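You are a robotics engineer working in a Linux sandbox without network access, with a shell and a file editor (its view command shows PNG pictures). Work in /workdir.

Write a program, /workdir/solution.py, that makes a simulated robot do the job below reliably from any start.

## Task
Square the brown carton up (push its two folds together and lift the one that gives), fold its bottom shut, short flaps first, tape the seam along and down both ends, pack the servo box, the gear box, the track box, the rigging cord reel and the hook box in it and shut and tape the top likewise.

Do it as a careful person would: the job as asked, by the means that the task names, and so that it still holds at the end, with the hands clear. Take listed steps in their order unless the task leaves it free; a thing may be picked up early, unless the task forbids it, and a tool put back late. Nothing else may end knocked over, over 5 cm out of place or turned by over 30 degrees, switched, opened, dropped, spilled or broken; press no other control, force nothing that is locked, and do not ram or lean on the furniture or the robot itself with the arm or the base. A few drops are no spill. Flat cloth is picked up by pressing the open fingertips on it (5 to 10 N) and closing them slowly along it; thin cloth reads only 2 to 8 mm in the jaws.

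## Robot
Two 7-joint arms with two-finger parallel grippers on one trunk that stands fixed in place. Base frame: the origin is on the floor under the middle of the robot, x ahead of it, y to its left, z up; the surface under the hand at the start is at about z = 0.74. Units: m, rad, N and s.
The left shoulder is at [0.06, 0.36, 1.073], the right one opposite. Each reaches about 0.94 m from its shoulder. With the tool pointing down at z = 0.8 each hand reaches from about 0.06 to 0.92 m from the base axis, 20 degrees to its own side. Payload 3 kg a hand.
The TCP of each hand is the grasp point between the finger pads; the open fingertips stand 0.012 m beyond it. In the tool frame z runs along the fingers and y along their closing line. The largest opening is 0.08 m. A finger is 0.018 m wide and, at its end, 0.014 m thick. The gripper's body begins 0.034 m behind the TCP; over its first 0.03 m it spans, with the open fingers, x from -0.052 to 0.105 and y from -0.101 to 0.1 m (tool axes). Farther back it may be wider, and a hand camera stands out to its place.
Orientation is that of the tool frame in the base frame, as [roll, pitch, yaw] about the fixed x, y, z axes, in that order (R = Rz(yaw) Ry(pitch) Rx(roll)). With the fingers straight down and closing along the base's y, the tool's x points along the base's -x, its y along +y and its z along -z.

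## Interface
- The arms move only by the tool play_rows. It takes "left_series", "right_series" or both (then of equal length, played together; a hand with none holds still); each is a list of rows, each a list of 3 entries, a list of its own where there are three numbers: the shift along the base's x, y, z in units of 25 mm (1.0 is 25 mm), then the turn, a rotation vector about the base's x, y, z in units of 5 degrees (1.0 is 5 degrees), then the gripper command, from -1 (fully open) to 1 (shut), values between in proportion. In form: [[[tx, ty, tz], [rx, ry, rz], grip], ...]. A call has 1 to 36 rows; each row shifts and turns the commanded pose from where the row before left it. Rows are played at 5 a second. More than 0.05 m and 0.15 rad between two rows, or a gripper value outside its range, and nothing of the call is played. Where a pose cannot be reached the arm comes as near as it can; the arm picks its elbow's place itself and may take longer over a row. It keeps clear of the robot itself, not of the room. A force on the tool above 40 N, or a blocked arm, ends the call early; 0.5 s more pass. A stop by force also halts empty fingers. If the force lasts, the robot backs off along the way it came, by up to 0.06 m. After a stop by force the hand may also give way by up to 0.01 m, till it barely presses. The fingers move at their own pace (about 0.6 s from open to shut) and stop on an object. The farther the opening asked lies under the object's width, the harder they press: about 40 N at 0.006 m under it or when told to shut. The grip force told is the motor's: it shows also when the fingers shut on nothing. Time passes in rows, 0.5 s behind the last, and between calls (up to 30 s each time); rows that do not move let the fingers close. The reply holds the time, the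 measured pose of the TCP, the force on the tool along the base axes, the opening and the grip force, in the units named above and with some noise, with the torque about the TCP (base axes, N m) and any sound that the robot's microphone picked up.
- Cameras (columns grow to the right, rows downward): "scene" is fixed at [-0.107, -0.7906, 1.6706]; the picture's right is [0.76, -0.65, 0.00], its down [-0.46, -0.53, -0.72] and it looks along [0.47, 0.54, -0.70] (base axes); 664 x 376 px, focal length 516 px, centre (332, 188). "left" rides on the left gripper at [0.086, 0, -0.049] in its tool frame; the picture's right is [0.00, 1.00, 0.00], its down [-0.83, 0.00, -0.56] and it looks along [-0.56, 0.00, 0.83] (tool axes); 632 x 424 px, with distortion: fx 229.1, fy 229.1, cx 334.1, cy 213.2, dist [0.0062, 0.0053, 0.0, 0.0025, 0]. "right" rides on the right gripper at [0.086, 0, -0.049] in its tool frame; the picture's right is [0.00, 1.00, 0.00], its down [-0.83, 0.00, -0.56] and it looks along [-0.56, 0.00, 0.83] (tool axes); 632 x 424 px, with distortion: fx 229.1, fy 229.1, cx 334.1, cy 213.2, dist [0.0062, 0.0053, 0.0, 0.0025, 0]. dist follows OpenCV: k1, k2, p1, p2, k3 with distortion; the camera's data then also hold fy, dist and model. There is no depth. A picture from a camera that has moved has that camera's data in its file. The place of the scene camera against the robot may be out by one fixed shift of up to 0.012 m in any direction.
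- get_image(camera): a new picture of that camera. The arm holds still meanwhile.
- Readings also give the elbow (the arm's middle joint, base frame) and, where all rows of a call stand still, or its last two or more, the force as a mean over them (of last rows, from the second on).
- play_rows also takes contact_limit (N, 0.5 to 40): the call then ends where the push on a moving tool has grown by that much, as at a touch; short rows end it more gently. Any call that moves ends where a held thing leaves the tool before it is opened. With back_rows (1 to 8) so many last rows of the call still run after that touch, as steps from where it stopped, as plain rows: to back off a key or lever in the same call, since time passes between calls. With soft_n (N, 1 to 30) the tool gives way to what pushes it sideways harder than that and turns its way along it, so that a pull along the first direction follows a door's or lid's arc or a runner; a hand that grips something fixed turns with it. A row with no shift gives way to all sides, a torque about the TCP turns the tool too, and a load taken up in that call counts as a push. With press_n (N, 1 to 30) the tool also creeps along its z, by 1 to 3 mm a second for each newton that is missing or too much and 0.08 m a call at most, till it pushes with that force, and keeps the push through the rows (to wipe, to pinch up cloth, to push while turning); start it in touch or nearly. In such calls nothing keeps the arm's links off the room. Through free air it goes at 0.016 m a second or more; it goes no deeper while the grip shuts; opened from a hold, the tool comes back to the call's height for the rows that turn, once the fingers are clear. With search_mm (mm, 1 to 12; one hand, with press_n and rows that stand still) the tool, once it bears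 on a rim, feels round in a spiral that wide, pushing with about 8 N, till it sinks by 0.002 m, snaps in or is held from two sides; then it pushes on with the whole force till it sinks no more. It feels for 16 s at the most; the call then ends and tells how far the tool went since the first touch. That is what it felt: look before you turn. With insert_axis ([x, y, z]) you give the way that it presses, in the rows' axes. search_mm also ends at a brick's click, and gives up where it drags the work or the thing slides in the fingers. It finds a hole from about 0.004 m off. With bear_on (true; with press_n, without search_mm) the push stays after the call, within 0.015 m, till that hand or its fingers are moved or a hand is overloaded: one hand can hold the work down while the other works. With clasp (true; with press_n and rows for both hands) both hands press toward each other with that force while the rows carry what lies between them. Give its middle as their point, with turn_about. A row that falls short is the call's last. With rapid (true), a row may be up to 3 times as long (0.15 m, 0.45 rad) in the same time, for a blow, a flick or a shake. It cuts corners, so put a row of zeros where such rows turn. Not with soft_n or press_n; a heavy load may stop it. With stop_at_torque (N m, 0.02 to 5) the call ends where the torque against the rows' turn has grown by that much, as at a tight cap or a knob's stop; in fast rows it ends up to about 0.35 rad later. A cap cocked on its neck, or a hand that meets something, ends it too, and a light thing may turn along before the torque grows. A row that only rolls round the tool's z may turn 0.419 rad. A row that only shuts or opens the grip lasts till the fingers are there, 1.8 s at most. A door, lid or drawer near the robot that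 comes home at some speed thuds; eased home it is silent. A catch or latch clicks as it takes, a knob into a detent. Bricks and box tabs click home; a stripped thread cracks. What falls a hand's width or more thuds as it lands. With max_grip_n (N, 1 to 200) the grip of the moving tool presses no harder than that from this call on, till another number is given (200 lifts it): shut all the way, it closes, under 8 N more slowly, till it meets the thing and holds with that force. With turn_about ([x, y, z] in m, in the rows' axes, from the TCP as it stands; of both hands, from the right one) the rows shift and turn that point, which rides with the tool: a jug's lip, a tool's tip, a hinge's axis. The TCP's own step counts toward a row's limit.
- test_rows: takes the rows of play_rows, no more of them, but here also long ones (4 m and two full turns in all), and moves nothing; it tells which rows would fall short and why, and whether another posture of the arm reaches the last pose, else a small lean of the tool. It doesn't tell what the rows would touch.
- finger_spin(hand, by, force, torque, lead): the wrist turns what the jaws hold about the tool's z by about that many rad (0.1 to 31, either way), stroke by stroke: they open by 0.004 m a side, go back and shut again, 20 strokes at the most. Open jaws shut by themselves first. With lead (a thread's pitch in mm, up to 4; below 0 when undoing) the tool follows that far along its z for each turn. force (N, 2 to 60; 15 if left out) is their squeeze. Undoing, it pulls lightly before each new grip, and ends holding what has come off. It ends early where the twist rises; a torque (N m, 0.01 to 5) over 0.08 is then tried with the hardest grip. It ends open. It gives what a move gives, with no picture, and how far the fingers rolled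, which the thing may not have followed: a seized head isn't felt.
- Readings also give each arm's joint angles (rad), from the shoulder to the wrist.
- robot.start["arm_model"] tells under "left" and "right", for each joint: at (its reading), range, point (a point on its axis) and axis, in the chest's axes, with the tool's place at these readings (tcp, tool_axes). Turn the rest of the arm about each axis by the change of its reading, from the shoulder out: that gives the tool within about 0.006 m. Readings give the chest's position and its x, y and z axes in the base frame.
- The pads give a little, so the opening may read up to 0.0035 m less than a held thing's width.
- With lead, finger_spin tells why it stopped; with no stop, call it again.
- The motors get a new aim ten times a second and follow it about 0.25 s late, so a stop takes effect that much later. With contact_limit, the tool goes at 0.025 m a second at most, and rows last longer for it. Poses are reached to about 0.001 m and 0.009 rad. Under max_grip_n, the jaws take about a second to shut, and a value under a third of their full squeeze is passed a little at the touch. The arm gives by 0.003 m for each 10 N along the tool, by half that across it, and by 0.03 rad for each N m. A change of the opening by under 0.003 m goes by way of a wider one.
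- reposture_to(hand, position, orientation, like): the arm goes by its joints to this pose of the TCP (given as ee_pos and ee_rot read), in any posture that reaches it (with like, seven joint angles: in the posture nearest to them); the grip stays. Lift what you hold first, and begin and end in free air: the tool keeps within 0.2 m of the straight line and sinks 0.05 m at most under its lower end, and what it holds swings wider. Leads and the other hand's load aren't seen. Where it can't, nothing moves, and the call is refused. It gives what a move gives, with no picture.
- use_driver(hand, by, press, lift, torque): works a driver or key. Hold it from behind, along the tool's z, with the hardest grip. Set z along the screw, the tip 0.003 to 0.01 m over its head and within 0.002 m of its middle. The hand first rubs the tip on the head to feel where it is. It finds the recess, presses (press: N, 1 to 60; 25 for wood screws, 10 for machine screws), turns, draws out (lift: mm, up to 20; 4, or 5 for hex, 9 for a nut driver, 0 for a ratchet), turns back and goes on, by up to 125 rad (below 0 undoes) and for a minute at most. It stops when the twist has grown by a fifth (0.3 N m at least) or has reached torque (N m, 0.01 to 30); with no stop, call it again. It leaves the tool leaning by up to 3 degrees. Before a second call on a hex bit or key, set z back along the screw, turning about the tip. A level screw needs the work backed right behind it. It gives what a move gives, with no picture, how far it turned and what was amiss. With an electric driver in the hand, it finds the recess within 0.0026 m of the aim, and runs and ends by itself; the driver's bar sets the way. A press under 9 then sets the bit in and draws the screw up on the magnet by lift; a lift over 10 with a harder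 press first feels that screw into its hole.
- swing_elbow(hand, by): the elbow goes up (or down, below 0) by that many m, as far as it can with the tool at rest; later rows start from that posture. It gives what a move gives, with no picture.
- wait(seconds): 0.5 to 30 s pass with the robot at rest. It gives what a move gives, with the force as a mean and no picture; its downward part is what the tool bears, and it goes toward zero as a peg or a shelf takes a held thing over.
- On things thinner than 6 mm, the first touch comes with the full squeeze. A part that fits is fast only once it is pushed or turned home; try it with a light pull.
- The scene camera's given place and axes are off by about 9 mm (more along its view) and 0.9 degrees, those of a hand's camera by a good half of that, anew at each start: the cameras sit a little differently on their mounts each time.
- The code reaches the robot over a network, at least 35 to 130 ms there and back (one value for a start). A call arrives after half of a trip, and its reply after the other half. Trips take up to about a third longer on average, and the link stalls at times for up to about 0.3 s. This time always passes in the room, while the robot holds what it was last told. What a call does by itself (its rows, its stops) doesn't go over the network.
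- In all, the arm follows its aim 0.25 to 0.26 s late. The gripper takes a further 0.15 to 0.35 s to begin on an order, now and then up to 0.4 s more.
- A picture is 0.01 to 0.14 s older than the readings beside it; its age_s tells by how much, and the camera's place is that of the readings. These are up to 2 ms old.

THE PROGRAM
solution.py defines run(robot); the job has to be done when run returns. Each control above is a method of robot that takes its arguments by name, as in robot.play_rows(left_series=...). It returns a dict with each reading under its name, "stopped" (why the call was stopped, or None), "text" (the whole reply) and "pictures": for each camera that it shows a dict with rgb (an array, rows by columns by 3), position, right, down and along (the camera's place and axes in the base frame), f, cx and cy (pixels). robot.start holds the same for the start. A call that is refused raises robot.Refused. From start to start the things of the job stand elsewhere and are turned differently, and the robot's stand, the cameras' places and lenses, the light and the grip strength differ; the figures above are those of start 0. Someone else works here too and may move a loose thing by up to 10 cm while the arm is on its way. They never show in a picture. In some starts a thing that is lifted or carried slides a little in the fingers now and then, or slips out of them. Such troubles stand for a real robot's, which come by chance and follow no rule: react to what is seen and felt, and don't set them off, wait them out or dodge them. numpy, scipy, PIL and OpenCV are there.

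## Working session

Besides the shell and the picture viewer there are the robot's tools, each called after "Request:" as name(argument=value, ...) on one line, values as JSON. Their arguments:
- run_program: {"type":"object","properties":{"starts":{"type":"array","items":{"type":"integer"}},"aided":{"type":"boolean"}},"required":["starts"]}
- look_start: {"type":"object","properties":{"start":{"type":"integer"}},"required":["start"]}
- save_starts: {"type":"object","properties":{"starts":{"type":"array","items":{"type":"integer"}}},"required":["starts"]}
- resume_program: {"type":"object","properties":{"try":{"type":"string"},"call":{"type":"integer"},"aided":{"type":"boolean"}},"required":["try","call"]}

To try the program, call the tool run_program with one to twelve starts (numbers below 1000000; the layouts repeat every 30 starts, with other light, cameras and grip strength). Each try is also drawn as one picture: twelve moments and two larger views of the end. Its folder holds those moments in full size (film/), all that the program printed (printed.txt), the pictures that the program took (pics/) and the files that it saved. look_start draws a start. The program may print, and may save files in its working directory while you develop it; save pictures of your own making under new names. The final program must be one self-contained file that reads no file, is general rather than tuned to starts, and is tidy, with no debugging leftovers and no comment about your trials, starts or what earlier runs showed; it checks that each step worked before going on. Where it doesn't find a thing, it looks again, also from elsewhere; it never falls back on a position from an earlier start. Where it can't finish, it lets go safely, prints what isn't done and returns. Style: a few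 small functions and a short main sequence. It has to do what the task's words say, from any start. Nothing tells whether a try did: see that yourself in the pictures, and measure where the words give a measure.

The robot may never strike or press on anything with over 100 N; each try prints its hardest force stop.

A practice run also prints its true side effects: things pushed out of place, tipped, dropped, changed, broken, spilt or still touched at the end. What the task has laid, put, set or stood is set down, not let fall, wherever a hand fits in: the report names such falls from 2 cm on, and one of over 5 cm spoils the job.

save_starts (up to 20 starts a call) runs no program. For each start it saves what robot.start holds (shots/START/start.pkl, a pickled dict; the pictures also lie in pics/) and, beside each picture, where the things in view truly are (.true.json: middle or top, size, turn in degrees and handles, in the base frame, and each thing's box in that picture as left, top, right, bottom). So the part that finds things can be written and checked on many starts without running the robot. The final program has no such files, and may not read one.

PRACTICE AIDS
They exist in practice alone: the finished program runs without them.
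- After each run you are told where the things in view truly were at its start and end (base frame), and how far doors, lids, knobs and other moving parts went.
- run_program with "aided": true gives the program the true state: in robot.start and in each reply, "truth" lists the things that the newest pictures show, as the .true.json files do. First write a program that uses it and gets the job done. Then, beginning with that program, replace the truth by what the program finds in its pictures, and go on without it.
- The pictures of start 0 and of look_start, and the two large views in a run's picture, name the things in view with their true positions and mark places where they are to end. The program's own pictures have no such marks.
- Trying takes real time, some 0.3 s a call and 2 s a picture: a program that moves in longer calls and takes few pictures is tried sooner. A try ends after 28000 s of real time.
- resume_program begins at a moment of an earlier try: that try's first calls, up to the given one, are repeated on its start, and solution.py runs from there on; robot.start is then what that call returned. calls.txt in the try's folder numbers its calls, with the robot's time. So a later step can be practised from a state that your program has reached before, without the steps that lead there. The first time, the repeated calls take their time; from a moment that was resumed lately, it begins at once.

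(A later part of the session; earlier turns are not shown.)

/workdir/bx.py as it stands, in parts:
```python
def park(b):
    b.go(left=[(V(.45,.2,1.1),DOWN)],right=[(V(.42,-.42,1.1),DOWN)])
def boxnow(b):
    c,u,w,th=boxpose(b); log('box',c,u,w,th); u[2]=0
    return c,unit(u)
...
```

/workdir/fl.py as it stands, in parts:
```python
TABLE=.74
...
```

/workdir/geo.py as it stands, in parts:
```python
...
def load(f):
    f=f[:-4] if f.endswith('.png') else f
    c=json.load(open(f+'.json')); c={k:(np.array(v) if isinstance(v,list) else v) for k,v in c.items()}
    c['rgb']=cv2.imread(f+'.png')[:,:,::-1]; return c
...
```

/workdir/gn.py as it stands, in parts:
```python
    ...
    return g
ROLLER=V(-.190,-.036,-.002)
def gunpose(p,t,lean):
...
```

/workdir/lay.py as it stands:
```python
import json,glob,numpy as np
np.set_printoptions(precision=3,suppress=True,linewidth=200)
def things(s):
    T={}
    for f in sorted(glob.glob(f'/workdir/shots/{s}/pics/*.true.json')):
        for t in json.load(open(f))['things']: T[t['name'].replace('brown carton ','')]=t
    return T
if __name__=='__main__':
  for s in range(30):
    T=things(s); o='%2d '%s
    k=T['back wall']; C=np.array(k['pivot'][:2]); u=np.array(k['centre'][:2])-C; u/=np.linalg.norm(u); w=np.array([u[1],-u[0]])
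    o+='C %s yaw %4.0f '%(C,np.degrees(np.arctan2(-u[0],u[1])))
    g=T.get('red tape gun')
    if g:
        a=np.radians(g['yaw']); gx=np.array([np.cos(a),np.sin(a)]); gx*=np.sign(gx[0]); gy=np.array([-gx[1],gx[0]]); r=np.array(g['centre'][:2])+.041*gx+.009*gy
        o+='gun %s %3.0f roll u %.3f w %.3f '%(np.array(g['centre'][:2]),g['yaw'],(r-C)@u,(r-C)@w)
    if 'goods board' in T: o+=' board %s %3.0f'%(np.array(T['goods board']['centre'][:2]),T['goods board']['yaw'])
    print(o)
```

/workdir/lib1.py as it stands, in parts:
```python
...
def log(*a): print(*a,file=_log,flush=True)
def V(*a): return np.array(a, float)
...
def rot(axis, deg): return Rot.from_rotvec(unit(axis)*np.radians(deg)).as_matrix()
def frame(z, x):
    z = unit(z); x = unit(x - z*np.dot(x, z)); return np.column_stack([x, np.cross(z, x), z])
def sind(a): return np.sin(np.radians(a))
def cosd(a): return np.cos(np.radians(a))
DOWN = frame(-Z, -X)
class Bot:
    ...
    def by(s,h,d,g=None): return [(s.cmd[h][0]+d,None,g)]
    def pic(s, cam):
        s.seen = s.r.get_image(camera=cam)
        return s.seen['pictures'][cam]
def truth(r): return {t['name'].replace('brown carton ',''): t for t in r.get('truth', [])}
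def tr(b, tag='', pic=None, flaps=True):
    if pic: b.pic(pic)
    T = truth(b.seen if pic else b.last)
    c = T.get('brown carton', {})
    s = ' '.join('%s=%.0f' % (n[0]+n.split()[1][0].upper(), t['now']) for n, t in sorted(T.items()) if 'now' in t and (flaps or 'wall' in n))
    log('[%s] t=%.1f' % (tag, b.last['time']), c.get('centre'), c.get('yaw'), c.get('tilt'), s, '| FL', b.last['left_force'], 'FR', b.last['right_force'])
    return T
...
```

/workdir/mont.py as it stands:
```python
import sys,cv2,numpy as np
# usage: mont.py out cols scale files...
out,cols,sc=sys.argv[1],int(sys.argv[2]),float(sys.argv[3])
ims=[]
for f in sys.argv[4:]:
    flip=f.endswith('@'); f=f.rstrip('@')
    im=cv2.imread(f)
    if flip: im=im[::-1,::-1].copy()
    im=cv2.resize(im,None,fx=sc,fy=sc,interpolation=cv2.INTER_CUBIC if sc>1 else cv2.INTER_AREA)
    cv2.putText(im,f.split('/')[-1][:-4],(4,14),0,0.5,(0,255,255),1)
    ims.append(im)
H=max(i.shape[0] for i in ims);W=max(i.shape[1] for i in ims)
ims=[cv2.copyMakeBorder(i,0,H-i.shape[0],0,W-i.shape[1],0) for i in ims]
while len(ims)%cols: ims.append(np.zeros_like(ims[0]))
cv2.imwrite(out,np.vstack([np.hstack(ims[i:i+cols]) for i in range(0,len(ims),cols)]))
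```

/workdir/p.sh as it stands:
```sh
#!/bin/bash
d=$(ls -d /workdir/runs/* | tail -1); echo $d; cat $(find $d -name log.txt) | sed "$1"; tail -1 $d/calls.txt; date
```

```bash
cd /workdir && ./p.sh 's/ [lr][BTW]=[-0-9]*//g; s/ [bf][TW]=[-0-9]*//g; s/| FR.*//;s/FR .*//;/^time/d'|cut -c1-330; d=$(ls -d runs/* | tail -1); cat $d/printed.txt
```

```text
/workdir/runs/032_start3
STOP stopped in row 14 (right hand): the force on the tool changed by as much as was asked; the commanded pose now lies on the row's line, as far along as 
off [0.     0.     0.0018] [-0.5, 0.3, -4.5]
[held] t=227.4 [0.461, -0.057, 0.856] -156.0 90 bB=90 fB=90 | FL [-1.3, 0.1, 11.2] 
     roller t 0.0730 n -0.1539 z 0.0728 F t 0.3 n 0.5 z 0.6 Tq 0.10
[-1.314, -0.656, 2.197, 1.895, 0.567, 0.89, 1.059] [0.0682, 0.1219, 1.2954]
[wall] t=234.3 [0.461, -0.057, 0.856] -156.0 90 bB=90 fB=90 | FL [-0.7, 0.3, 12.8] 
     roller t -0.1133 n 0.0018 z -0.0524 F t -2.7 n 0.5 z -0.2 Tq -0.35
TXT ['heard: rip']
[wall] t=236.3 [0.461, -0.057, 0.857] -156.0 90 bB=90 fB=90 | FL [-0.8, -0.2, 11.3] 
     roller t -0.1121 n 0.0012 z -0.0282 F t -4.1 n 0.3 z -0.3 Tq -0.56
TXT ['heard: rip']
[wall] t=238.5 [0.461, -0.057, 0.856] -156.0 90 bB=90 fB=90 | FL [-1.2, -0.8, 11.9] 
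     roller t -0.1111 n 0.0006 z 0.0018 F t -3.5 n -0.6 z 1.5 Tq -0.55
TXT ['heard: rip']
[top] t=243.8 [0.461, -0.057, 0.856] -156.0 90 bB=90 fB=90 | FL [-0.9, -0.4, 12.2] 
     roller t -0.0899 n 0.0012 z 0.0135 F t 0.1 n -0.0 z 7.3 Tq 0.16
TXT ['heard: rip']
[top] t=245.9 [0.461, -0.057, 0.856] -156.0 90 bB=90 fB=90 | FL [0.5, -0.2, 11.7] 
     roller t -0.0678 n 0.0024 z 0.0134 F t -0.7 n -0.7 z 7.0 Tq -0.09
TXT ['heard: rip, rip, rip']
[top] t=257.0 [0.461, -0.056, 0.856] -156.0 90 bB=90 fB=90 | FL [-0.9, -0.1, -0.1] 
     roller t 0.0187 n 0.0016 z 0.0131 F t -0.6 n 0.8 z 8.4 Tq -0.15
TXT ['heard: rip, rip, rip']
[top] t=261.0 [0.457, -0.058, 0.86] -156.0 90 bB=90 fB=90 | FL [-0.3, 0.1, 0.4] 
     roller t 0.1027 n 0.0020 z 0.0130 F t -1.1 n -0.4 z 8.2 Tq -0.21
[side] t=264.5 [0.46, -0.057, 0.856] -156.0 90 bB=90 fB=90 | FL [1.1, 1.6, 12.8] 
     roller t 0.1073 n 0.0019 z 0.0112 F t 2.7 n 0.7 z 6.3 Tq 0.43
TXT ['heard: rip']
[wall] t=273.5 [0.46, -0.057, 0.856] -156.0 90 bB=90 fB=90 | FL [1.2, 0.9, 11.8] 
     roller t 0.1195 n -0.0011 z -0.0079 F t 3.7 n -0.3 z 1.1 Tq 0.77
TXT ['heard: rip']
[wall] t=275.7 [0.46, -0.057, 0.856] -155.0 90 bB=90 fB=90 | FL [2.0, 0.9, 12.7] 
     roller t 0.1185 n -0.0006 z -0.0335 F t 5.7 n -0.5 z 1.0 Tq 1.01
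TXT ['heard: rip']
[wall] t=277.7 [0.46, -0.057, 0.856] -155.0 90 bB=90 fB=90 | FL [1.1, -0.9, 12.1] 
     roller t 0.1184 n 0.0009 z -0.0579 F t 5.1 n 0.5 z 0.5 Tq 1.00
[46] t=280.0 [0.46, -0.057, 0.856] -155.0 90 bB=90 fB=90 | FL [1.7, 1.7, 13.6] 
     roller t 0.1183 n -0.0005 z -0.0570 F t 2.8 n -0.0 z 0.7 Tq 0.60
TXT ['heard: snap']
[40] t=282.4 [0.46, -0.057, 0.856] -155.0 90 bB=90 fB=90 | FL [1.9, 0.6, 11.9] 
     roller t 0.1191 n -0.0002 z -0.0561 F t 2.7 n 0.5 z 0.6 Tq 0.60
[35] t=284.6 [0.46, -0.057, 0.856] -155.0 90 bB=90 fB=90 | FL [1.5, 1.9, 12.1] 
     roller t 0.1216 n -0.0001 z -0.0560 F t 1.6 n 0.4 z -1.3 Tq 0.57
[30] t=286.8 [0.46, -0.057, 0.856] -155.0 90 bB=90 fB=90 | FL [2.0, 0.8, 11.9] 
     roller t 0.1257 n -0.0005 z -0.0554 F t 2.5 n 0.3 z 1.2 Tq 0.47
[25] t=288.9 [0.46, -0.057, 0.856] -155.0 90 bB=90 fB=90 | FL [1.2, 1.7, 11.7] 
     roller t 0.1323 n 0.0003 z -0.0560 F t 3.7 n 0.5 z 2.8 Tq 0.41
[out] t=289.7 [0.46, -0.057, 0.856] -155.0 90 bB=90 fB=90 | FL [1.4, 0.8, 11.7] 
     roller t 0.1302 n 0.0005 z -0.0528 F t 0.9 n 0.5 z 0.6 Tq 0.28
[out] t=291.5 [0.46, -0.057, 0.856] -155.0 90 bB=90 fB=90 | FL [1.4, 1.5, 13.0] 
     roller t 0.1591 n 0.0006 z -0.0526 F t -0.7 n -0.4 z 1.0 Tq 0.22
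[up] t=294.2 [0.46, -0.057, 0.856] -155.0 90 bB=90 fB=90 | FL [2.1, 0.3, 12.2] 
     roller t 0.1489 n 0.0005 z 0.0519 F t 0.0 n -0.3 z 1.0 Tq 0.21
[free] t=297.5 [0.46, -0.057, 0.856] -155.0 90 bB=90 fB=90 | FL [0.5, 0.3, -0.4] 
     roller t 0.1079 n -0.2113 z 0.0980 F t 0.1 n 0.2 z 1.0 Tq 0.30
109 297.6 s get_image
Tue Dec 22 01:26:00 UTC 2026
```

```bash
cd /workdir && sed -i 's/ROLLER=V(-.190,-.036,-.002)/ROLLER=V(-.1915,-.032,-.002)/' gn.py && cat >> bx.py <<'E'
def put_gun(b,p,R):
    b.go(right=[(p+Z*.2,R),(p+Z*.015,R)]); b.go(right=[(p,R)],v=.004,still=2); log('gun down',b.last['right_force'])
    b.go(right=[(None,None,-.2)],still=4); b.go(right=[(p+Z*.2,R)])
def clamp_pose(centre,n,half,line,tilt,cam,gap):
    """n: unit vector from the hand into the wall; line: matrix that turns the straight-down direction"""
    m=line@-Z; z=n*cosd(tilt)+m*sind(tilt)
    return (centre-n*(half+gap+.009*abs(sind(tilt)))-z*.012,frame(z,-cam*m),-.3)
def flip(b,c,t,c1):
    n0=np.cross(Z,-t); psi=np.degrees(np.arctan2(-n0[0],n0[1]))
    def both(f,h,turn,tilt,gap):
        n=rot(Z,psi*(1-f))@Y; p=c+(c1-c)*f; p[2]=TABLE+h
        return [clamp_pose(p,-s*n,.0715,rot(n,turn),tilt,-1,gap) for s in (1,-1)]
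    def go(L,**kw):
        l,r=zip(*[both(*a) for a in L]); b.go(left=list(l),right=list(r),**kw)
    l,r=both(0,.116,0,38,.02)
    b.go(left=[(l[0]+Z*.15+n0*.03,frame(-Z,n0))],right=[(r[0]+Z*.15-n0*.03,frame(-Z,-n0))])
    b.go(left=[(l[0]+Z*.08,l[1],l[2]),l],right=[(r[0]+Z*.08,r[1],r[2]),r])
    go([(0,.116,0,38,-.003)],v=.004,still=2); tr(b,'clamp','scene')
    go([(f,.116+.055*f,0,38-8*f,-.003) for f in np.linspace(0,1,6)],v=.02); tr(b,'up')
    for k in (0,60,120):
        go([(1,np.interp(a,[0,130,180],[.171,.171,.125]),a,30*cosd(a),-.003) for a in np.arange(6,61,6)+k],v=.02); tr(b,k+60,'scene'); log(b.last['left_joint angles'],b.last['right_joint angles'])
    go([(1,.055,180,-30,-.003)],v=.02); go([(1,.047,180,-30,-.003)],v=.004,still=2); tr(b,'down')
    go([(1,.047,180,-30,.02)],v=.01)
    b.go(left=b.by('left',Z*.18+Y*.03),right=b.by('right',Z*.18-Y*.03)); park(b); tr(b,'done','scene')
E
cat > e6.py <<'E'
def run(robot):
    b = Bot(robot)
    R=rot(Z,-1); put_gun(b,V(.485,-.471,.773)+R@V(-.05,-.016,-.002),R@DOWN); park(b); b.pic('right'); log(truth(b.seen).get('red tape gun'))
    c,u=boxnow(b); t=-u*np.sign(u[0])
    flip(b,c,t,V(.47,-.15,0))
    boxnow(b)
E
python - <<'E'
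import json
for t in json.load(open('/workdir/runs/031_start3/pics/'+sorted(__import__('os').listdir('/workdir/runs/031_start3/pics'))[0])).get('things',[]): print(t)
E
cat runs/023_start3/log.txt | head -3; ./mk.sh lib1.py sq.py fl.py gn.py bx.py tp.py e6.py
```

```text
[start] t=2.0 {'centre': [0.485, -0.473, 0.775], 'size': [0.307, 0.125, 0.058], 'yaw': -1.0, 'tilt': 0, 'foot_top_z': [0.746, 0.804], 'handles': [[0.391, -0.488, 0.775]]} F [-0.1, 0.6, 0.2] T [-0.04, 0.0, -0.02] 0.0797 0.3
[grip] t=7.2 {'centre': [0.485, -0.472, 0.775], 'size': [0.307, 0.125, 0.058], 'yaw': -2.0, 'tilt': 0, 'foot_top_z': [0.746, 0.804], 'handles': [[0.391, -0.486, 0.775]]} F [0.8, 0.2, 0.7] T [-0.04, -0.02, -0.1] 0.0219 42.6
[lift] t=9.7 {'centre': [0.485, -0.471, 0.823], 'size': [0.307, 0.125, 0.058], 'yaw': -1.0, 'tilt': 0, 'foot_top_z': [0.793, 0.853], 'handles': [[0.391, -0.487, 0.824]]} F [0.0, 1.2, -3.3] T [-0.09, 0.32, -0.01] 0.0218 43.5
```

```bash
cd /workdir && sed -i 's/V(.485,-.471,.773)/V(.485,-.473,.775)/' e6.py && ./mk.sh lib1.py sq.py fl.py gn.py bx.py tp.py e6.py
```

```text
(no output)
```

Request:
resume_program(try="032_start3", call=109, aided=true)

```text
start 3: the program crashed; ended at 339 s after 27 calls; force stops 0; side effects: none; picture: runs/033_start3/film.png
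truly, at the start (base frame, m): brown carton middle [0.478, -0.088, 0.742], turned -89.0 degrees; servo box middle [0.428, 0.194, 0.759], turned -87.0 degrees; brown carton inside top [0.438, -0.088, 0.813], turned -89.0 degrees; gear box middle [0.427, 0.094, 0.758], turned -96.0 degrees; track box middle [0.338, 0.187, 0.76], turned -94.0 degrees; rigging cord reel middle [0.337, 0.085, 0.76], turned 89.0 degrees; hook box middle [0.514, 0.128, 0.761], turned -85.0 degrees; brown carton back wall middle [0.479, -0.228, 0.751], turned to 178.0 degrees (shut 90.0, open 0.0); yellow duster middle [0.585, 0.359, 0.756]; brown carton back top flap middle [0.56, -0.227, 0.751], turned to 0.0 degrees (shut 90.0, open 0.0); blue bench towel middle [0.445, 0.39, 0.756]; brown carton right wall middle [0.479, -0.258, 0.744], turned to 2.0 degrees (shut 90.0, open 0.0); brown carton right top flap middle [0.557, -0.257, 0.744], turned to -0.0 degrees (shut 90.0, open 0.0); goods board middle [0.422, 0.144, 0.743], turned -91.0 degrees; brown carton back bottom flap middle [0.398, -0.228, 0.751], turned to 0.0 degrees (shut 90.0, open 0.0); brown carton right bottom flap middle [0.402, -0.258, 0.744], turned to -0.0 degrees (shut 90.0, open 0.0)
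truly, at the end (base frame, m): brown carton middle [0.469, -0.079, 0.787], turned 0.0 degrees; servo box middle [0.428, 0.194, 0.759], turned -87.0 degrees; gear box middle [0.427, 0.094, 0.758], turned -96.0 degrees; track box middle [0.338, 0.187, 0.76], turned -94.0 degrees; rigging cord reel middle [0.337, 0.085, 0.76], turned 89.0 degrees; hook box middle [0.514, 0.128, 0.761], turned -85.0 degrees; brown carton back top flap middle [0.47, -0.222, 0.869], turned to 1.4 degrees (shut 90.0, open 0.0); red tape gun middle [0.485, -0.472, 0.775], turned -1.0 degrees; brown carton left top flap middle [0.368, -0.151, 0.865], turned to -0.0 degrees (shut 90.0, open 0.0); brown carton front top flap middle [0.469, -0.08, 0.869], turned to 0.7 degrees (shut 90.0, open 0.0); goods board middle [0.422, 0.144, 0.743], turned -91.0 degrees; tape gun board middle [0.483, -0.473, 0.743], turned -91.0 degrees; brown carton back wall middle [0.47, -0.223, 0.787], turned to 90.5 degrees (shut 90.0, open 0.0); brown carton right top flap middle [0.572, -0.151, 0.865], turned to -0.0 degrees (shut 90.0, open 0.0); blue bench towel middle [0.445, 0.39, 0.756]; yellow duster middle [0.585, 0.359, 0.756]
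truly, parts that move: brown carton back wall turns from 90 (shut) to 0 (open) degrees: 178 at the start, 90.5 to 178 on the way, 90.5 at the end; brown carton back top flap turns from 90 (shut) to 0 (open) degrees: 0 at the start, 0 to 1.6 on the way, 1.4 at the end; brown carton right wall turns from 90 (shut) to 0 (open) degrees: 2 at the start, 2 to 89.5 on the way, 89.5 at the end; brown carton right top flap turns from 90 (shut) to 0 (open) degrees: -0 at the start, -0 to -0 on the way, -0 at the end; brown carton back bottom flap turns from 90 (shut) to 0 (open) degrees: 0 at the start, 0 to 90.3 on the way, 90 at the end; brown carton right bottom flap turns from 90 (shut) to 0 (open) degrees: -0 at the start, -0 to 90 on the way, 89.9 at the end; brown carton front bottom flap turns from 90 (shut) to 0 (open) degrees: 46.3 at the start, 46.3 to 90.3 on the way, 90.3 at the end; brown carton left bottom flap turns from 90 (shut) to 0 (open) degrees: 86.9 at the start, 86.9 to 90 on the way, 89.9 at the end
Traceback (most recent call last):
  File "solution.py", line 269, in run
    boxnow(b)
    ~~~~~~^^^
  File "solution.py", line 175, in boxnow
    c,u,w,th=boxpose(b); log('box',c,u,w,th); u[2]=0
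             ~~~~~~~^^^
  File "solution.py", line 114, in boxpose
    r,k=T['right wall'],T['back wall']
        ~^^^^^^^^^^^^^^
KeyError: 'right wall'
```

```bash
cd /workdir && ./p.sh 's/ [lr][W]=[-0-9]*//g'|cut -c1-250; d=$(ls -d runs/* | tail -1); python mont.py v/m.png 2 1 $(ls $d/pics/*scene.png | tail -6)
```

```text
/workdir/runs/033_start3
gun down [-1.3, 0.7, 3.9]
{'name': 'red tape gun', 'centre': [0.485, -0.472, 0.775], 'size': [0.307, 0.125, 0.058], 'yaw': -1.0, 'tilt': 0, 'foot_top_z': [0.746, 0.804], 'handles': [[0.391, -0.488, 0.775]]}
box [ 0.4905 -0.1216  0.856 ] [0.9055 0.4244 0.    ] [-0. -0. -1.] 89.5
[clamp] t=320.1 [0.462, -0.058, 0.856] -155.0 90 bB=90 bT=2 bW=90 fB=90 fT=1 lB=90 rB=90 | FL [-7.2, 12.9, 0.8] FR [6.9, -13.5, -0.1]
[up] t=322.0 [0.472, -0.079, 0.912] 180.0 90 bB=90 bT=2 bW=90 fB=90 fT=1 lB=90 rB=90 | FL [-1.3, 16.1, 0.0] FR [2.7, -14.7, -1.7]
[60] t=324.5 [0.476, -0.079, 0.91] -180.0 90 bB=90 bT=2 bW=90 fB=90 fT=1 lB=90 rB=90 | FL [-1.0, 14.6, 0.7] FR [-0.2, -13.1, -1.4]
[-0.049, 0.569, 0.578, 2.157, 1.576, 1.086, -1.607] [0.59, 0.557, -0.791, 2.3, 1.347, 1.93, -1.778]
[120] t=327.2 [0.474, -0.079, 0.907] -1.0 90 bB=90 bT=2 bW=90 fB=90 fT=1 lB=90 rB=90 | FL [-0.8, 13.9, -0.6] FR [0.1, -15.1, 0.8]
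[-0.168, 0.504, 0.782, 2.339, 2.231, 0.897, -0.956] [0.679, 0.342, -0.85, 2.621, 1.693, 1.67, -0.747]
[180] t=329.9 [0.471, -0.079, 0.859] 0.0 91 bB=90 bT=2 bW=90 fB=90 fT=1 lB=90 lT=-0 rB=90 | FL [-1.1, 14.6, -0.2] FR [2.1, -13.8, -0.1]
[-0.234, 0.661, 0.96, 2.197, 1.662, 0.368, 0.464] [0.806, 0.326, -0.859, 2.524, 1.443, 1.318, 0.407]
[down] t=332.7 [0.47, -0.08, 0.787] 0.0 90 bB=90 bT=1 bW=90 fB=90 fT=1 lB=90 rB=90 rT=-0 | FL [0.7, 16.1, 11.5] FR [0.5, -15.6, 9.9]
[done] t=338.8 [0.469, -0.079, 0.787] 0.0 90 bT=1 bW=90 fT=1 lT=-0 rT=-0 | FL [0.1, 0.1, -0.8] FR [0.4, -0.3, 0.4]
136 339.1 s get_image
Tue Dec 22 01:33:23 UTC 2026
```

View /workdir/v/m.png

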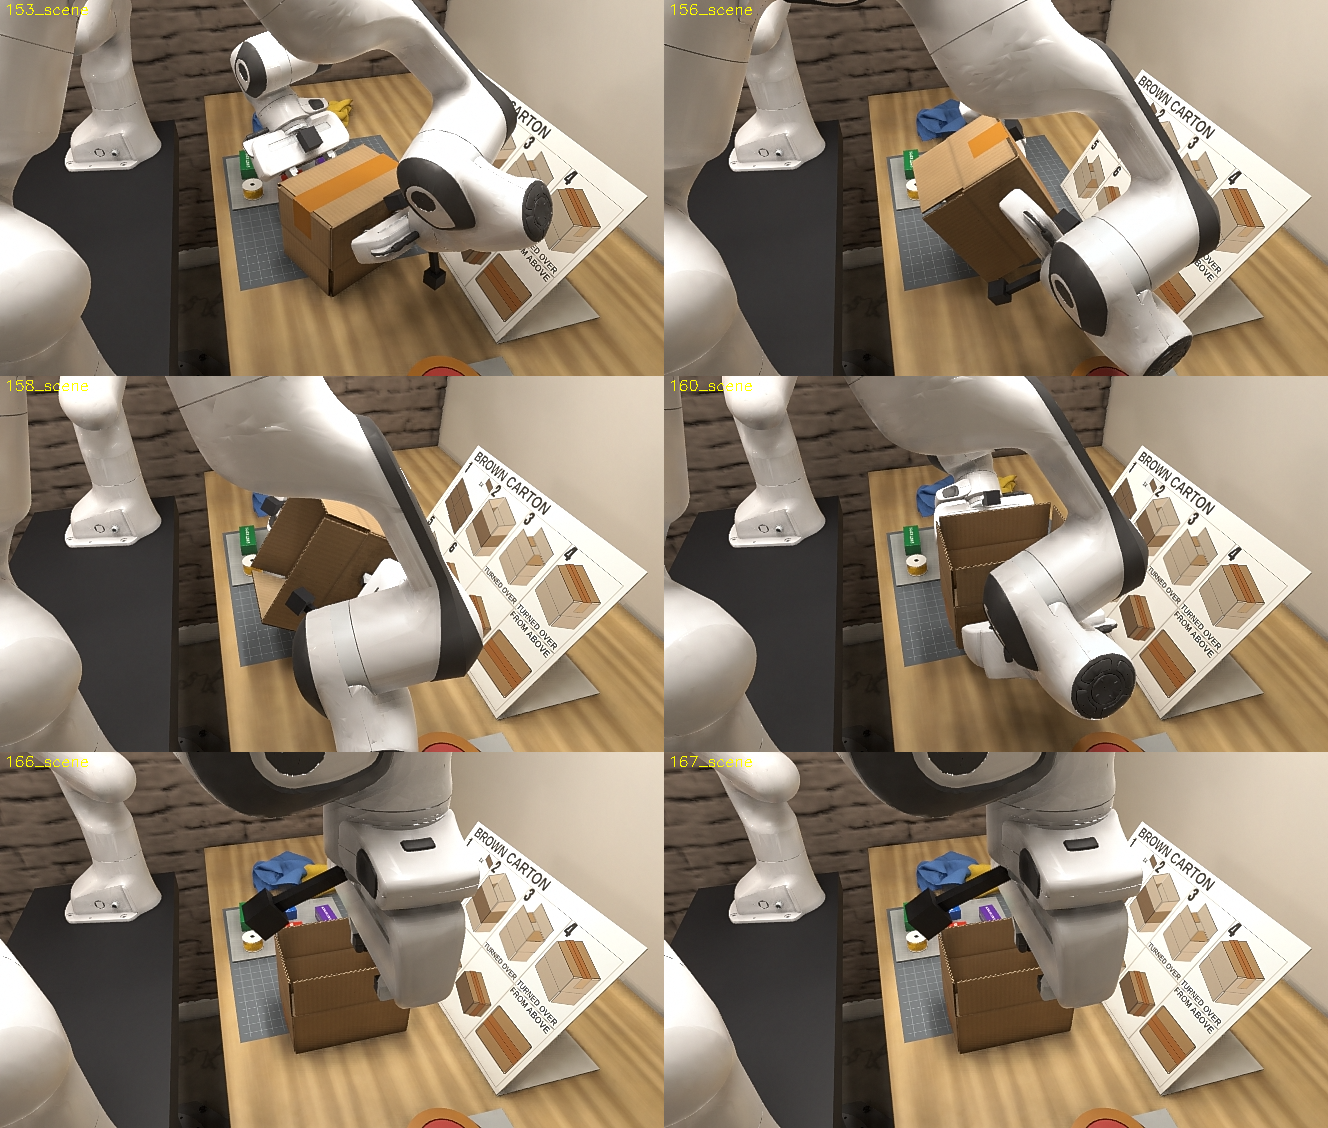

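```bash
cd /workdir && cat > e6.py <<'E'
def run(robot):
    b = Bot(robot)
    c=V(.4695,-.151,.74)
    p=V(.428,.194,.765); R=rot(Z,-87)@DOWN
    b.go(left=[(p+Z*.1,R,-.7),(p,R)]); b.go(left=[(None,None,1)],still=4); b.go(left=b.by('left',Z*.2),still=3); log(b.last['left_force'],b.last['left_opening'])
    b.go(left=[(c+Z*.23,R),(c+Z*.135,R)],v=.03,still=2); log(b.last['left_force'])
    b.go(left=[(None,None,-.7)],still=4); b.go(left=b.by('left',Z*.12)); b.pic('left')
    for n,t in truth(b.seen).items(): log(n,t.get('centre'),t.get('tilt'),t.get('now'))
E
./mk.sh lib1.py sq.py fl.py gn.py bx.py tp.py e6.py
```

```text
(no output)
```

Request:
resume_program(try="033_start3", call=136, aided=true)

```text
start 3: the program ran to its end; ended at 354 s after 7 calls; force stops 0; side effects: none; picture: runs/034_start3/film.png
truly, at the start (base frame, m): brown carton middle [0.478, -0.088, 0.742], turned -89.0 degrees; servo box middle [0.428, 0.194, 0.759], turned -87.0 degrees; brown carton inside top [0.438, -0.088, 0.813], turned -89.0 degrees; gear box middle [0.427, 0.094, 0.758], turned -96.0 degrees; track box middle [0.338, 0.187, 0.76], turned -94.0 degrees; rigging cord reel middle [0.337, 0.085, 0.76], turned 89.0 degrees; hook box middle [0.514, 0.128, 0.761], turned -85.0 degrees; brown carton back wall middle [0.479, -0.228, 0.751], turned to 178.0 degrees (shut 90.0, open 0.0); yellow duster middle [0.585, 0.359, 0.756]; brown carton back top flap middle [0.56, -0.227, 0.751], turned to 0.0 degrees (shut 90.0, open 0.0); blue bench towel middle [0.445, 0.39, 0.756]; brown carton right wall middle [0.479, -0.258, 0.744], turned to 2.0 degrees (shut 90.0, open 0.0); brown carton right top flap middle [0.557, -0.257, 0.744], turned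 to -0.0 degrees (shut 90.0, open 0.0); goods board middle [0.422, 0.144, 0.743], turned -91.0 degrees; brown carton back bottom flap middle [0.398, -0.228, 0.751], turned to 0.0 degrees (shut 90.0, open 0.0); brown carton right bottom flap middle [0.402, -0.258, 0.744], turned to -0.0 degrees (shut 90.0, open 0.0)
truly, at the end (base frame, m): brown carton middle [0.469, -0.079, 0.787], turned 0.0 degrees; servo box middle [0.47, -0.15, 0.757], turned -87.0 degrees; brown carton inside top [0.469, -0.151, 0.748], turned 0.0 degrees; gear box middle [0.427, 0.094, 0.758], turned -96.0 degrees; track box middle [0.338, 0.187, 0.76], turned -94.0 degrees; rigging cord reel middle [0.337, 0.085, 0.76], turned 89.0 degrees; hook box middle [0.514, 0.128, 0.761], turned -85.0 degrees; brown carton front top flap middle [0.469, -0.08, 0.869], turned to 0.7 degrees (shut 90.0, open 0.0); brown carton back top flap middle [0.47, -0.222, 0.869], turned to 1.4 degrees (shut 90.0, open 0.0); brown carton left top flap middle [0.368, -0.151, 0.865], turned to -0.0 degrees (shut 90.0, open 0.0); brown carton right top flap middle [0.572, -0.151, 0.865], turned to -0.0 degrees (shut 90.0, open 0.0); brown carton back wall middle [0.47, -0.223, 0.787], turned to 90.5 degrees (shut 90.0, open 0.0); brown carton left wall middle [0.368, -0.151, 0.787], turned to 89.5 degrees (shut 90.0, open 0.0); brown carton right wall middle [0.572, -0.152, 0.787], turned to 89.5 degrees (shut 90.0, open 0.0); brown carton front bottom flap middle [0.469, -0.115, 0.742], turned to 90.3 degrees (shut 90.0, open 0.0); brown carton back bottom flap middle [0.47, -0.188, 0.742], turned to 90.0 degrees (shut 90.0, open 0.0)
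truly, parts that move: brown carton back wall turns from 90 (shut) to 0 (open) degrees: 178 at the start, 90.5 to 178 on the way, 90.5 at the end; brown carton back top flap turns from 90 (shut) to 0 (open) degrees: 0 at the start, 0 to 1.5 on the way, 1.4 at the end; brown carton right wall turns from 90 (shut) to 0 (open) degrees: 2 at the start, 2 to 89.5 on the way, 89.5 at the end; brown carton right top flap turns from 90 (shut) to 0 (open) degrees: -0 at the start, -0 to -0 on the way, -0 at the end; brown carton back bottom flap turns from 90 (shut) to 0 (open) degrees: 0 at the start, 0 to 90.1 on the way, 90 at the end; brown carton right bottom flap turns from 90 (shut) to 0 (open) degrees: -0 at the start, -0 to 90 on the way, 89.9 at the end; brown carton front bottom flap turns from 90 (shut) to 0 (open) degrees: 90.3 at the start, 90.3 to 90.3 on the way, 90.3 at the end; brown carton left bottom flap turns from 90 (shut) to 0 (open) degrees: 90 at the start, 89.9 to 90 on the way, 89.9 at the end
```

```bash
cd /workdir && ./p.sh ''|cut -c1-250; d=$(ls -d runs/* | tail -1); python mont.py v/m.png 2 1 $(ls $d/pics/*left.png | tail -1) $d/film/07*
```

```text
/workdir/runs/034_start3
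[0.1, -0.2, -0.6] 0.0435
[0.0, 0.7, -0.5]
TXT ['heard: thud']
brown carton [0.469, -0.079, 0.787] 90 None
servo box [0.47, -0.15, 0.757] 0 None
inside None None None
gear box [0.427, 0.094, 0.758] 0 None
track box [0.338, 0.187, 0.76] 0 None
rigging cord reel [0.337, 0.085, 0.76] 0 None
front top flap [0.469, -0.08, 0.869] None 0.7
back top flap [0.47, -0.222, 0.869] None 1.4
left top flap [0.368, -0.151, 0.865] None -0.0
right top flap [0.572, -0.151, 0.865] None -0.0
back wall [0.47, -0.223, 0.787] None 90.5
left wall [0.368, -0.151, 0.787] None 89.5
right wall [0.572, -0.152, 0.787] None 89.5
front bottom flap [0.469, -0.115, 0.742] None 90.3
back bottom flap [0.47, -0.188, 0.742] None 90.0
left bottom flap [0.404, -0.151, 0.746] None 89.9
143 354.2 s get_image
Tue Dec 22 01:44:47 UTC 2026
```

View /workdir/v/m.png

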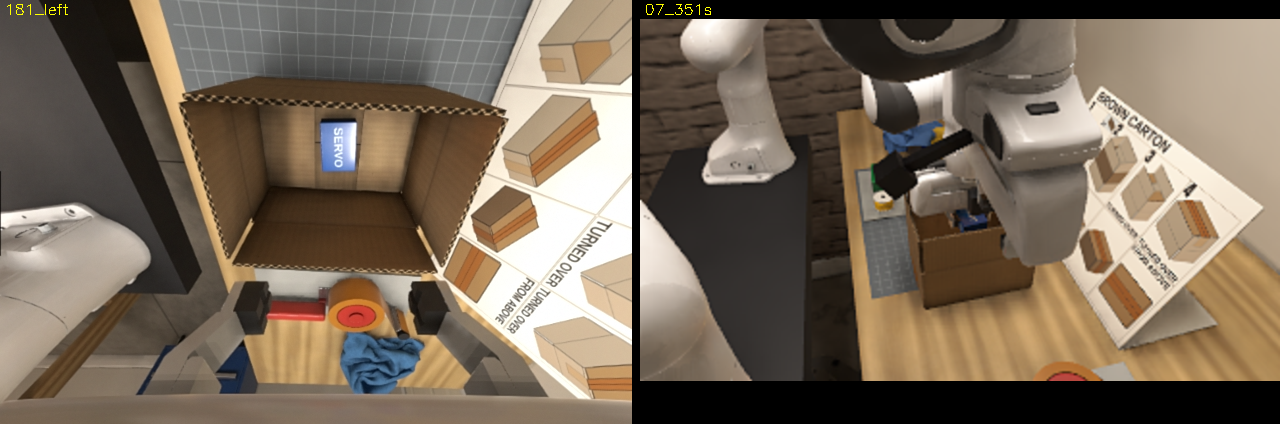

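```bash
cd /workdir && sed -n '/^def run/,$p' runs/021_start3/solution.py; cat runs/021_start3/log.txt | cut -c1-150 | tail -14; python - <<'E'
from lay import *
for s in range(30):
    T=things(s); c=T['brown carton']; o=[s,c['centre'][:2],c['yaw']]
    for n,t in T.items():
        if 'top flap' in n: o.append(round(t['centre'][0]-c['centre'][0],2)); break
    o.append([n for n in T if not any(k in n for k in ('flap','wall','carton','inside',' box','reel','board','gun','leaflet'))])
    print(*o)
E
python mont.py v/m.png 5 .5 $(for s in 1 2 5 6 8 10 12 13 14 16 17 20 22 26 28; do ls shots/$s/pics/*right.png | sed 's/$/@/'; done)
```

```text
def run(robot):
    b = Bot(robot)
    c,u,w,th=boxpose(b); log(c,u,w,th); u[2]=0; u=unit(u)
    def both(L,**kw):
        b.go(left=[flap_pose(c+u*.1+Z*.0425,-u,*a) for a in L],right=[flap_pose(c-u*.1+Z*.0425,u,*a) for a in L],**kw)
    both([(0,.13,30,-.5,.03),(0,.03,30,-.5,.02)])
    S=lambda a:np.interp(a,[0,60,90,135],[.035,.03,.027,.022])
    Tt=lambda a:np.interp(a,[0,100,135],[30,30,46])
    both([(a,S(a),Tt(a)) for a in range(0,121,10)],v=.01,still=3); tr(b,120,'scene')
    for bk in (0,-.002,-.004,-.006):
        both([(135,S(135),46,-.5,bk)],v=.01,still=3); tr(b,bk)
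    def off():
        both([(a,S(a),Tt(a)) for a in range(130,39,-10)],v=.01,still=3); tr(b,'off')
    def on(bk):
        both([(a,S(a),Tt(a)) for a in range(50,131,10)]+[(135,S(135),46,-.5,bk)],v=.01,still=3); tr(b,'on')
    off(); on(-.006); off(); on(-.006); b.last=robot.wait(seconds=30); tr(b,'held'); off()
    b.last=robot.wait(seconds=30); tr(b,'later','scene')
[ 0.4925 -0.247   0.856 ] [-0.025   0.9997  0.    ] [-0. -0. -1.] 90.5
[120] t=66.5 [0.421, -0.25, 0.856] -88.0 90 bB=0 bW=91 fB=0 lB=107 lT=-0 lW=89 rB=103 rT=-0 rW=89 | FL [0.6, -2.8, 6.0] FR [-1.0, 3.2, 6.0]
[0] t=67.9 [0.421, -0.25, 0.856] -88.0 90 bB=0 bW=91 fB=0 lB=121 lT=-0 lW=89 rB=118 rT=-0 rW=89 | FL [-0.7, -2.9, 6.3] FR [-0.8, 1.6, 7.6]
[-0.002] t=69.3 [0.421, -0.25, 0.856] -88.0 90 bB=0 bW=91 fB=0 lB=125 lT=-0 lW=89 rB=122 rT=-0 rW=89 | FL [0.3, -4.9, 5.0] FR [0.3, 2.8, 5.7]
[-0.004] t=70.6 [0.421, -0.25, 0.856] -88.0 90 bB=0 bW=91 fB=0 lB=131 lT=-0 lW=89 rB=127 rT=-0 rW=89 | FL [0.7, -5.5, 3.4] FR [0.6, 2.3, 5.9]
[-0.006] t=72.0 [0.421, -0.25, 0.856] -88.0 90 bB=0 bW=91 fB=0 lB=135 lT=-0 lW=89 rB=134 rT=-0 rW=89 | FL [-0.5, -6.0, 6.4] FR [-0.7, 2.8, 5.4]
[off] t=75.2 [0.421, -0.249, 0.856] -88.0 90 bB=0 bW=91 fB=0 lB=76 lT=-0 lW=89 rB=74 rT=-0 rW=89 | FL [0.6, -0.3, -0.7] FR [0.0, -0.3, 0.3]
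[on] t=78.4 [0.42, -0.249, 0.856] -88.0 90 bB=0 bW=91 fB=0 lB=135 lT=-0 lW=89 rB=134 rT=-0 rW=89 | FL [0.7, -4.3, 4.0] FR [-0.8, 4.6, 5.7]
[off] t=81.5 [0.42, -0.249, 0.856] -88.0 90 bB=0 bW=91 fB=0 lB=78 lT=-0 lW=89 rB=76 rT=-0 rW=89 | FL [0.1, 0.2, -0.9] FR [-0.5, -0.1, -0.7]
[on] t=84.7 [0.42, -0.249, 0.856] -88.0 90 bB=0 bW=91 fB=0 lB=135 lT=-0 lW=89 rB=135 rT=-0 rW=89 | FL [0.4, -5.6, 5.0] FR [-0.8, 5.7, 5.6]
[held] t=115.3 [0.42, -0.249, 0.856] -88.0 90 bB=0 bW=91 fB=0 lB=135 lT=-0 lW=89 rB=135 rT=-0 rW=89 | FL [-0.3, -6.1, 5.2] FR [-0.3, 5.3, 5.7]
[off] t=118.5 [0.42, -0.249, 0.856] -88.0 90 bB=0 bW=91 fB=0 lB=81 lT=-0 lW=89 rB=81 rT=-0 rW=89 | FL [1.0, -0.2, 0.3] FR [0.8, 0.5, 0.7]
[later] t=149.0 [0.42, -0.249, 0.856] -88.0 90 bB=0 bW=91 fB=0 lB=81 lT=-0 lW=89 rB=81 rT=-0 rW=89 | FL [-0.4, 0.2, 0.7] FR [0.2, -0.6, 0.2]
0 [0.423, -0.085] -81.0 0.1 ['blue bench towel', 'yellow duster']
1 [0.423, -0.077] -89.0 0.08 ['yellow duster', 'blue bench towel']
2 [0.425, -0.094] -88.0 0.09 []
3 [0.478, -0.088] -89.0 0.08 ['yellow duster', 'blue bench towel']
4 [0.472, -0.142] -93.0 0.07 ['yellow duster', 'blue bench towel']
5 [0.489, -0.187] -94.0 0.07 ['yellow duster', 'blue bench towel']
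6 [0.483, -0.19] -94.0 0.07 ['blue bench towel']
7 [0.483, -0.188] -91.0 0.08 []
8 [0.479, -0.094] -104.0 0.05 []
9 [0.436, -0.179] -100.0 0.06 ['yellow duster', 'blue bench towel']
10 [0.525, -0.137] -97.0 0.06 ['yellow duster', 'blue bench towel']
11 [0.505, -0.143] -93.0 0.07 ['blue bench towel', 'yellow duster']
12 [0.604, -0.191] -99.0 0.06 ['blue bench towel', 'yellow duster']
13 [0.494, -0.091] -84.0 0.09 ['blue bench towel']
14 [0.56, -0.19] -74.0 0.12 []
15 [0.431, -0.084] -84.0 0.1 ['blue bench towel', 'yellow duster']
16 [0.512, -0.082] -88.0 0.09 []
17 [0.555, -0.091] -93.0 0.07 ['yellow duster', 'blue bench towel']
18 [0.541, -0.181] -78.0 0.11 ['blue bench towel']
19 [0.497, -0.191] -91.0 0.08 ['blue bench towel', 'yellow duster']
20 [0.61, -0.191] -88.0 0.08 []
21 [0.503, -0.135] -100.0 0.05 []
22 [0.585, -0.138] -68.0 ['blue bench towel', 'yellow duster']
23 [0.464, -0.142] -78.0 0.11 ['blue bench towel', 'yellow duster']
24 [0.506, -0.093] -104.0 0.05 ['yellow duster', 'blue bench towel']
25 [0.573, -0.188] -84.0 0.07 []
26 [0.517, -0.042] -75.0 0.11 []
27 [0.481, -0.143] -102.0 0.05 ['blue bench towel', 'yellow duster']
28 [0.488, -0.033] -106.0 0.04 ['yellow duster', 'blue bench towel']Traceback (most recent call last):
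  File "<stdin>", line 3, in <module>
KeyError: 'brown carton'
```

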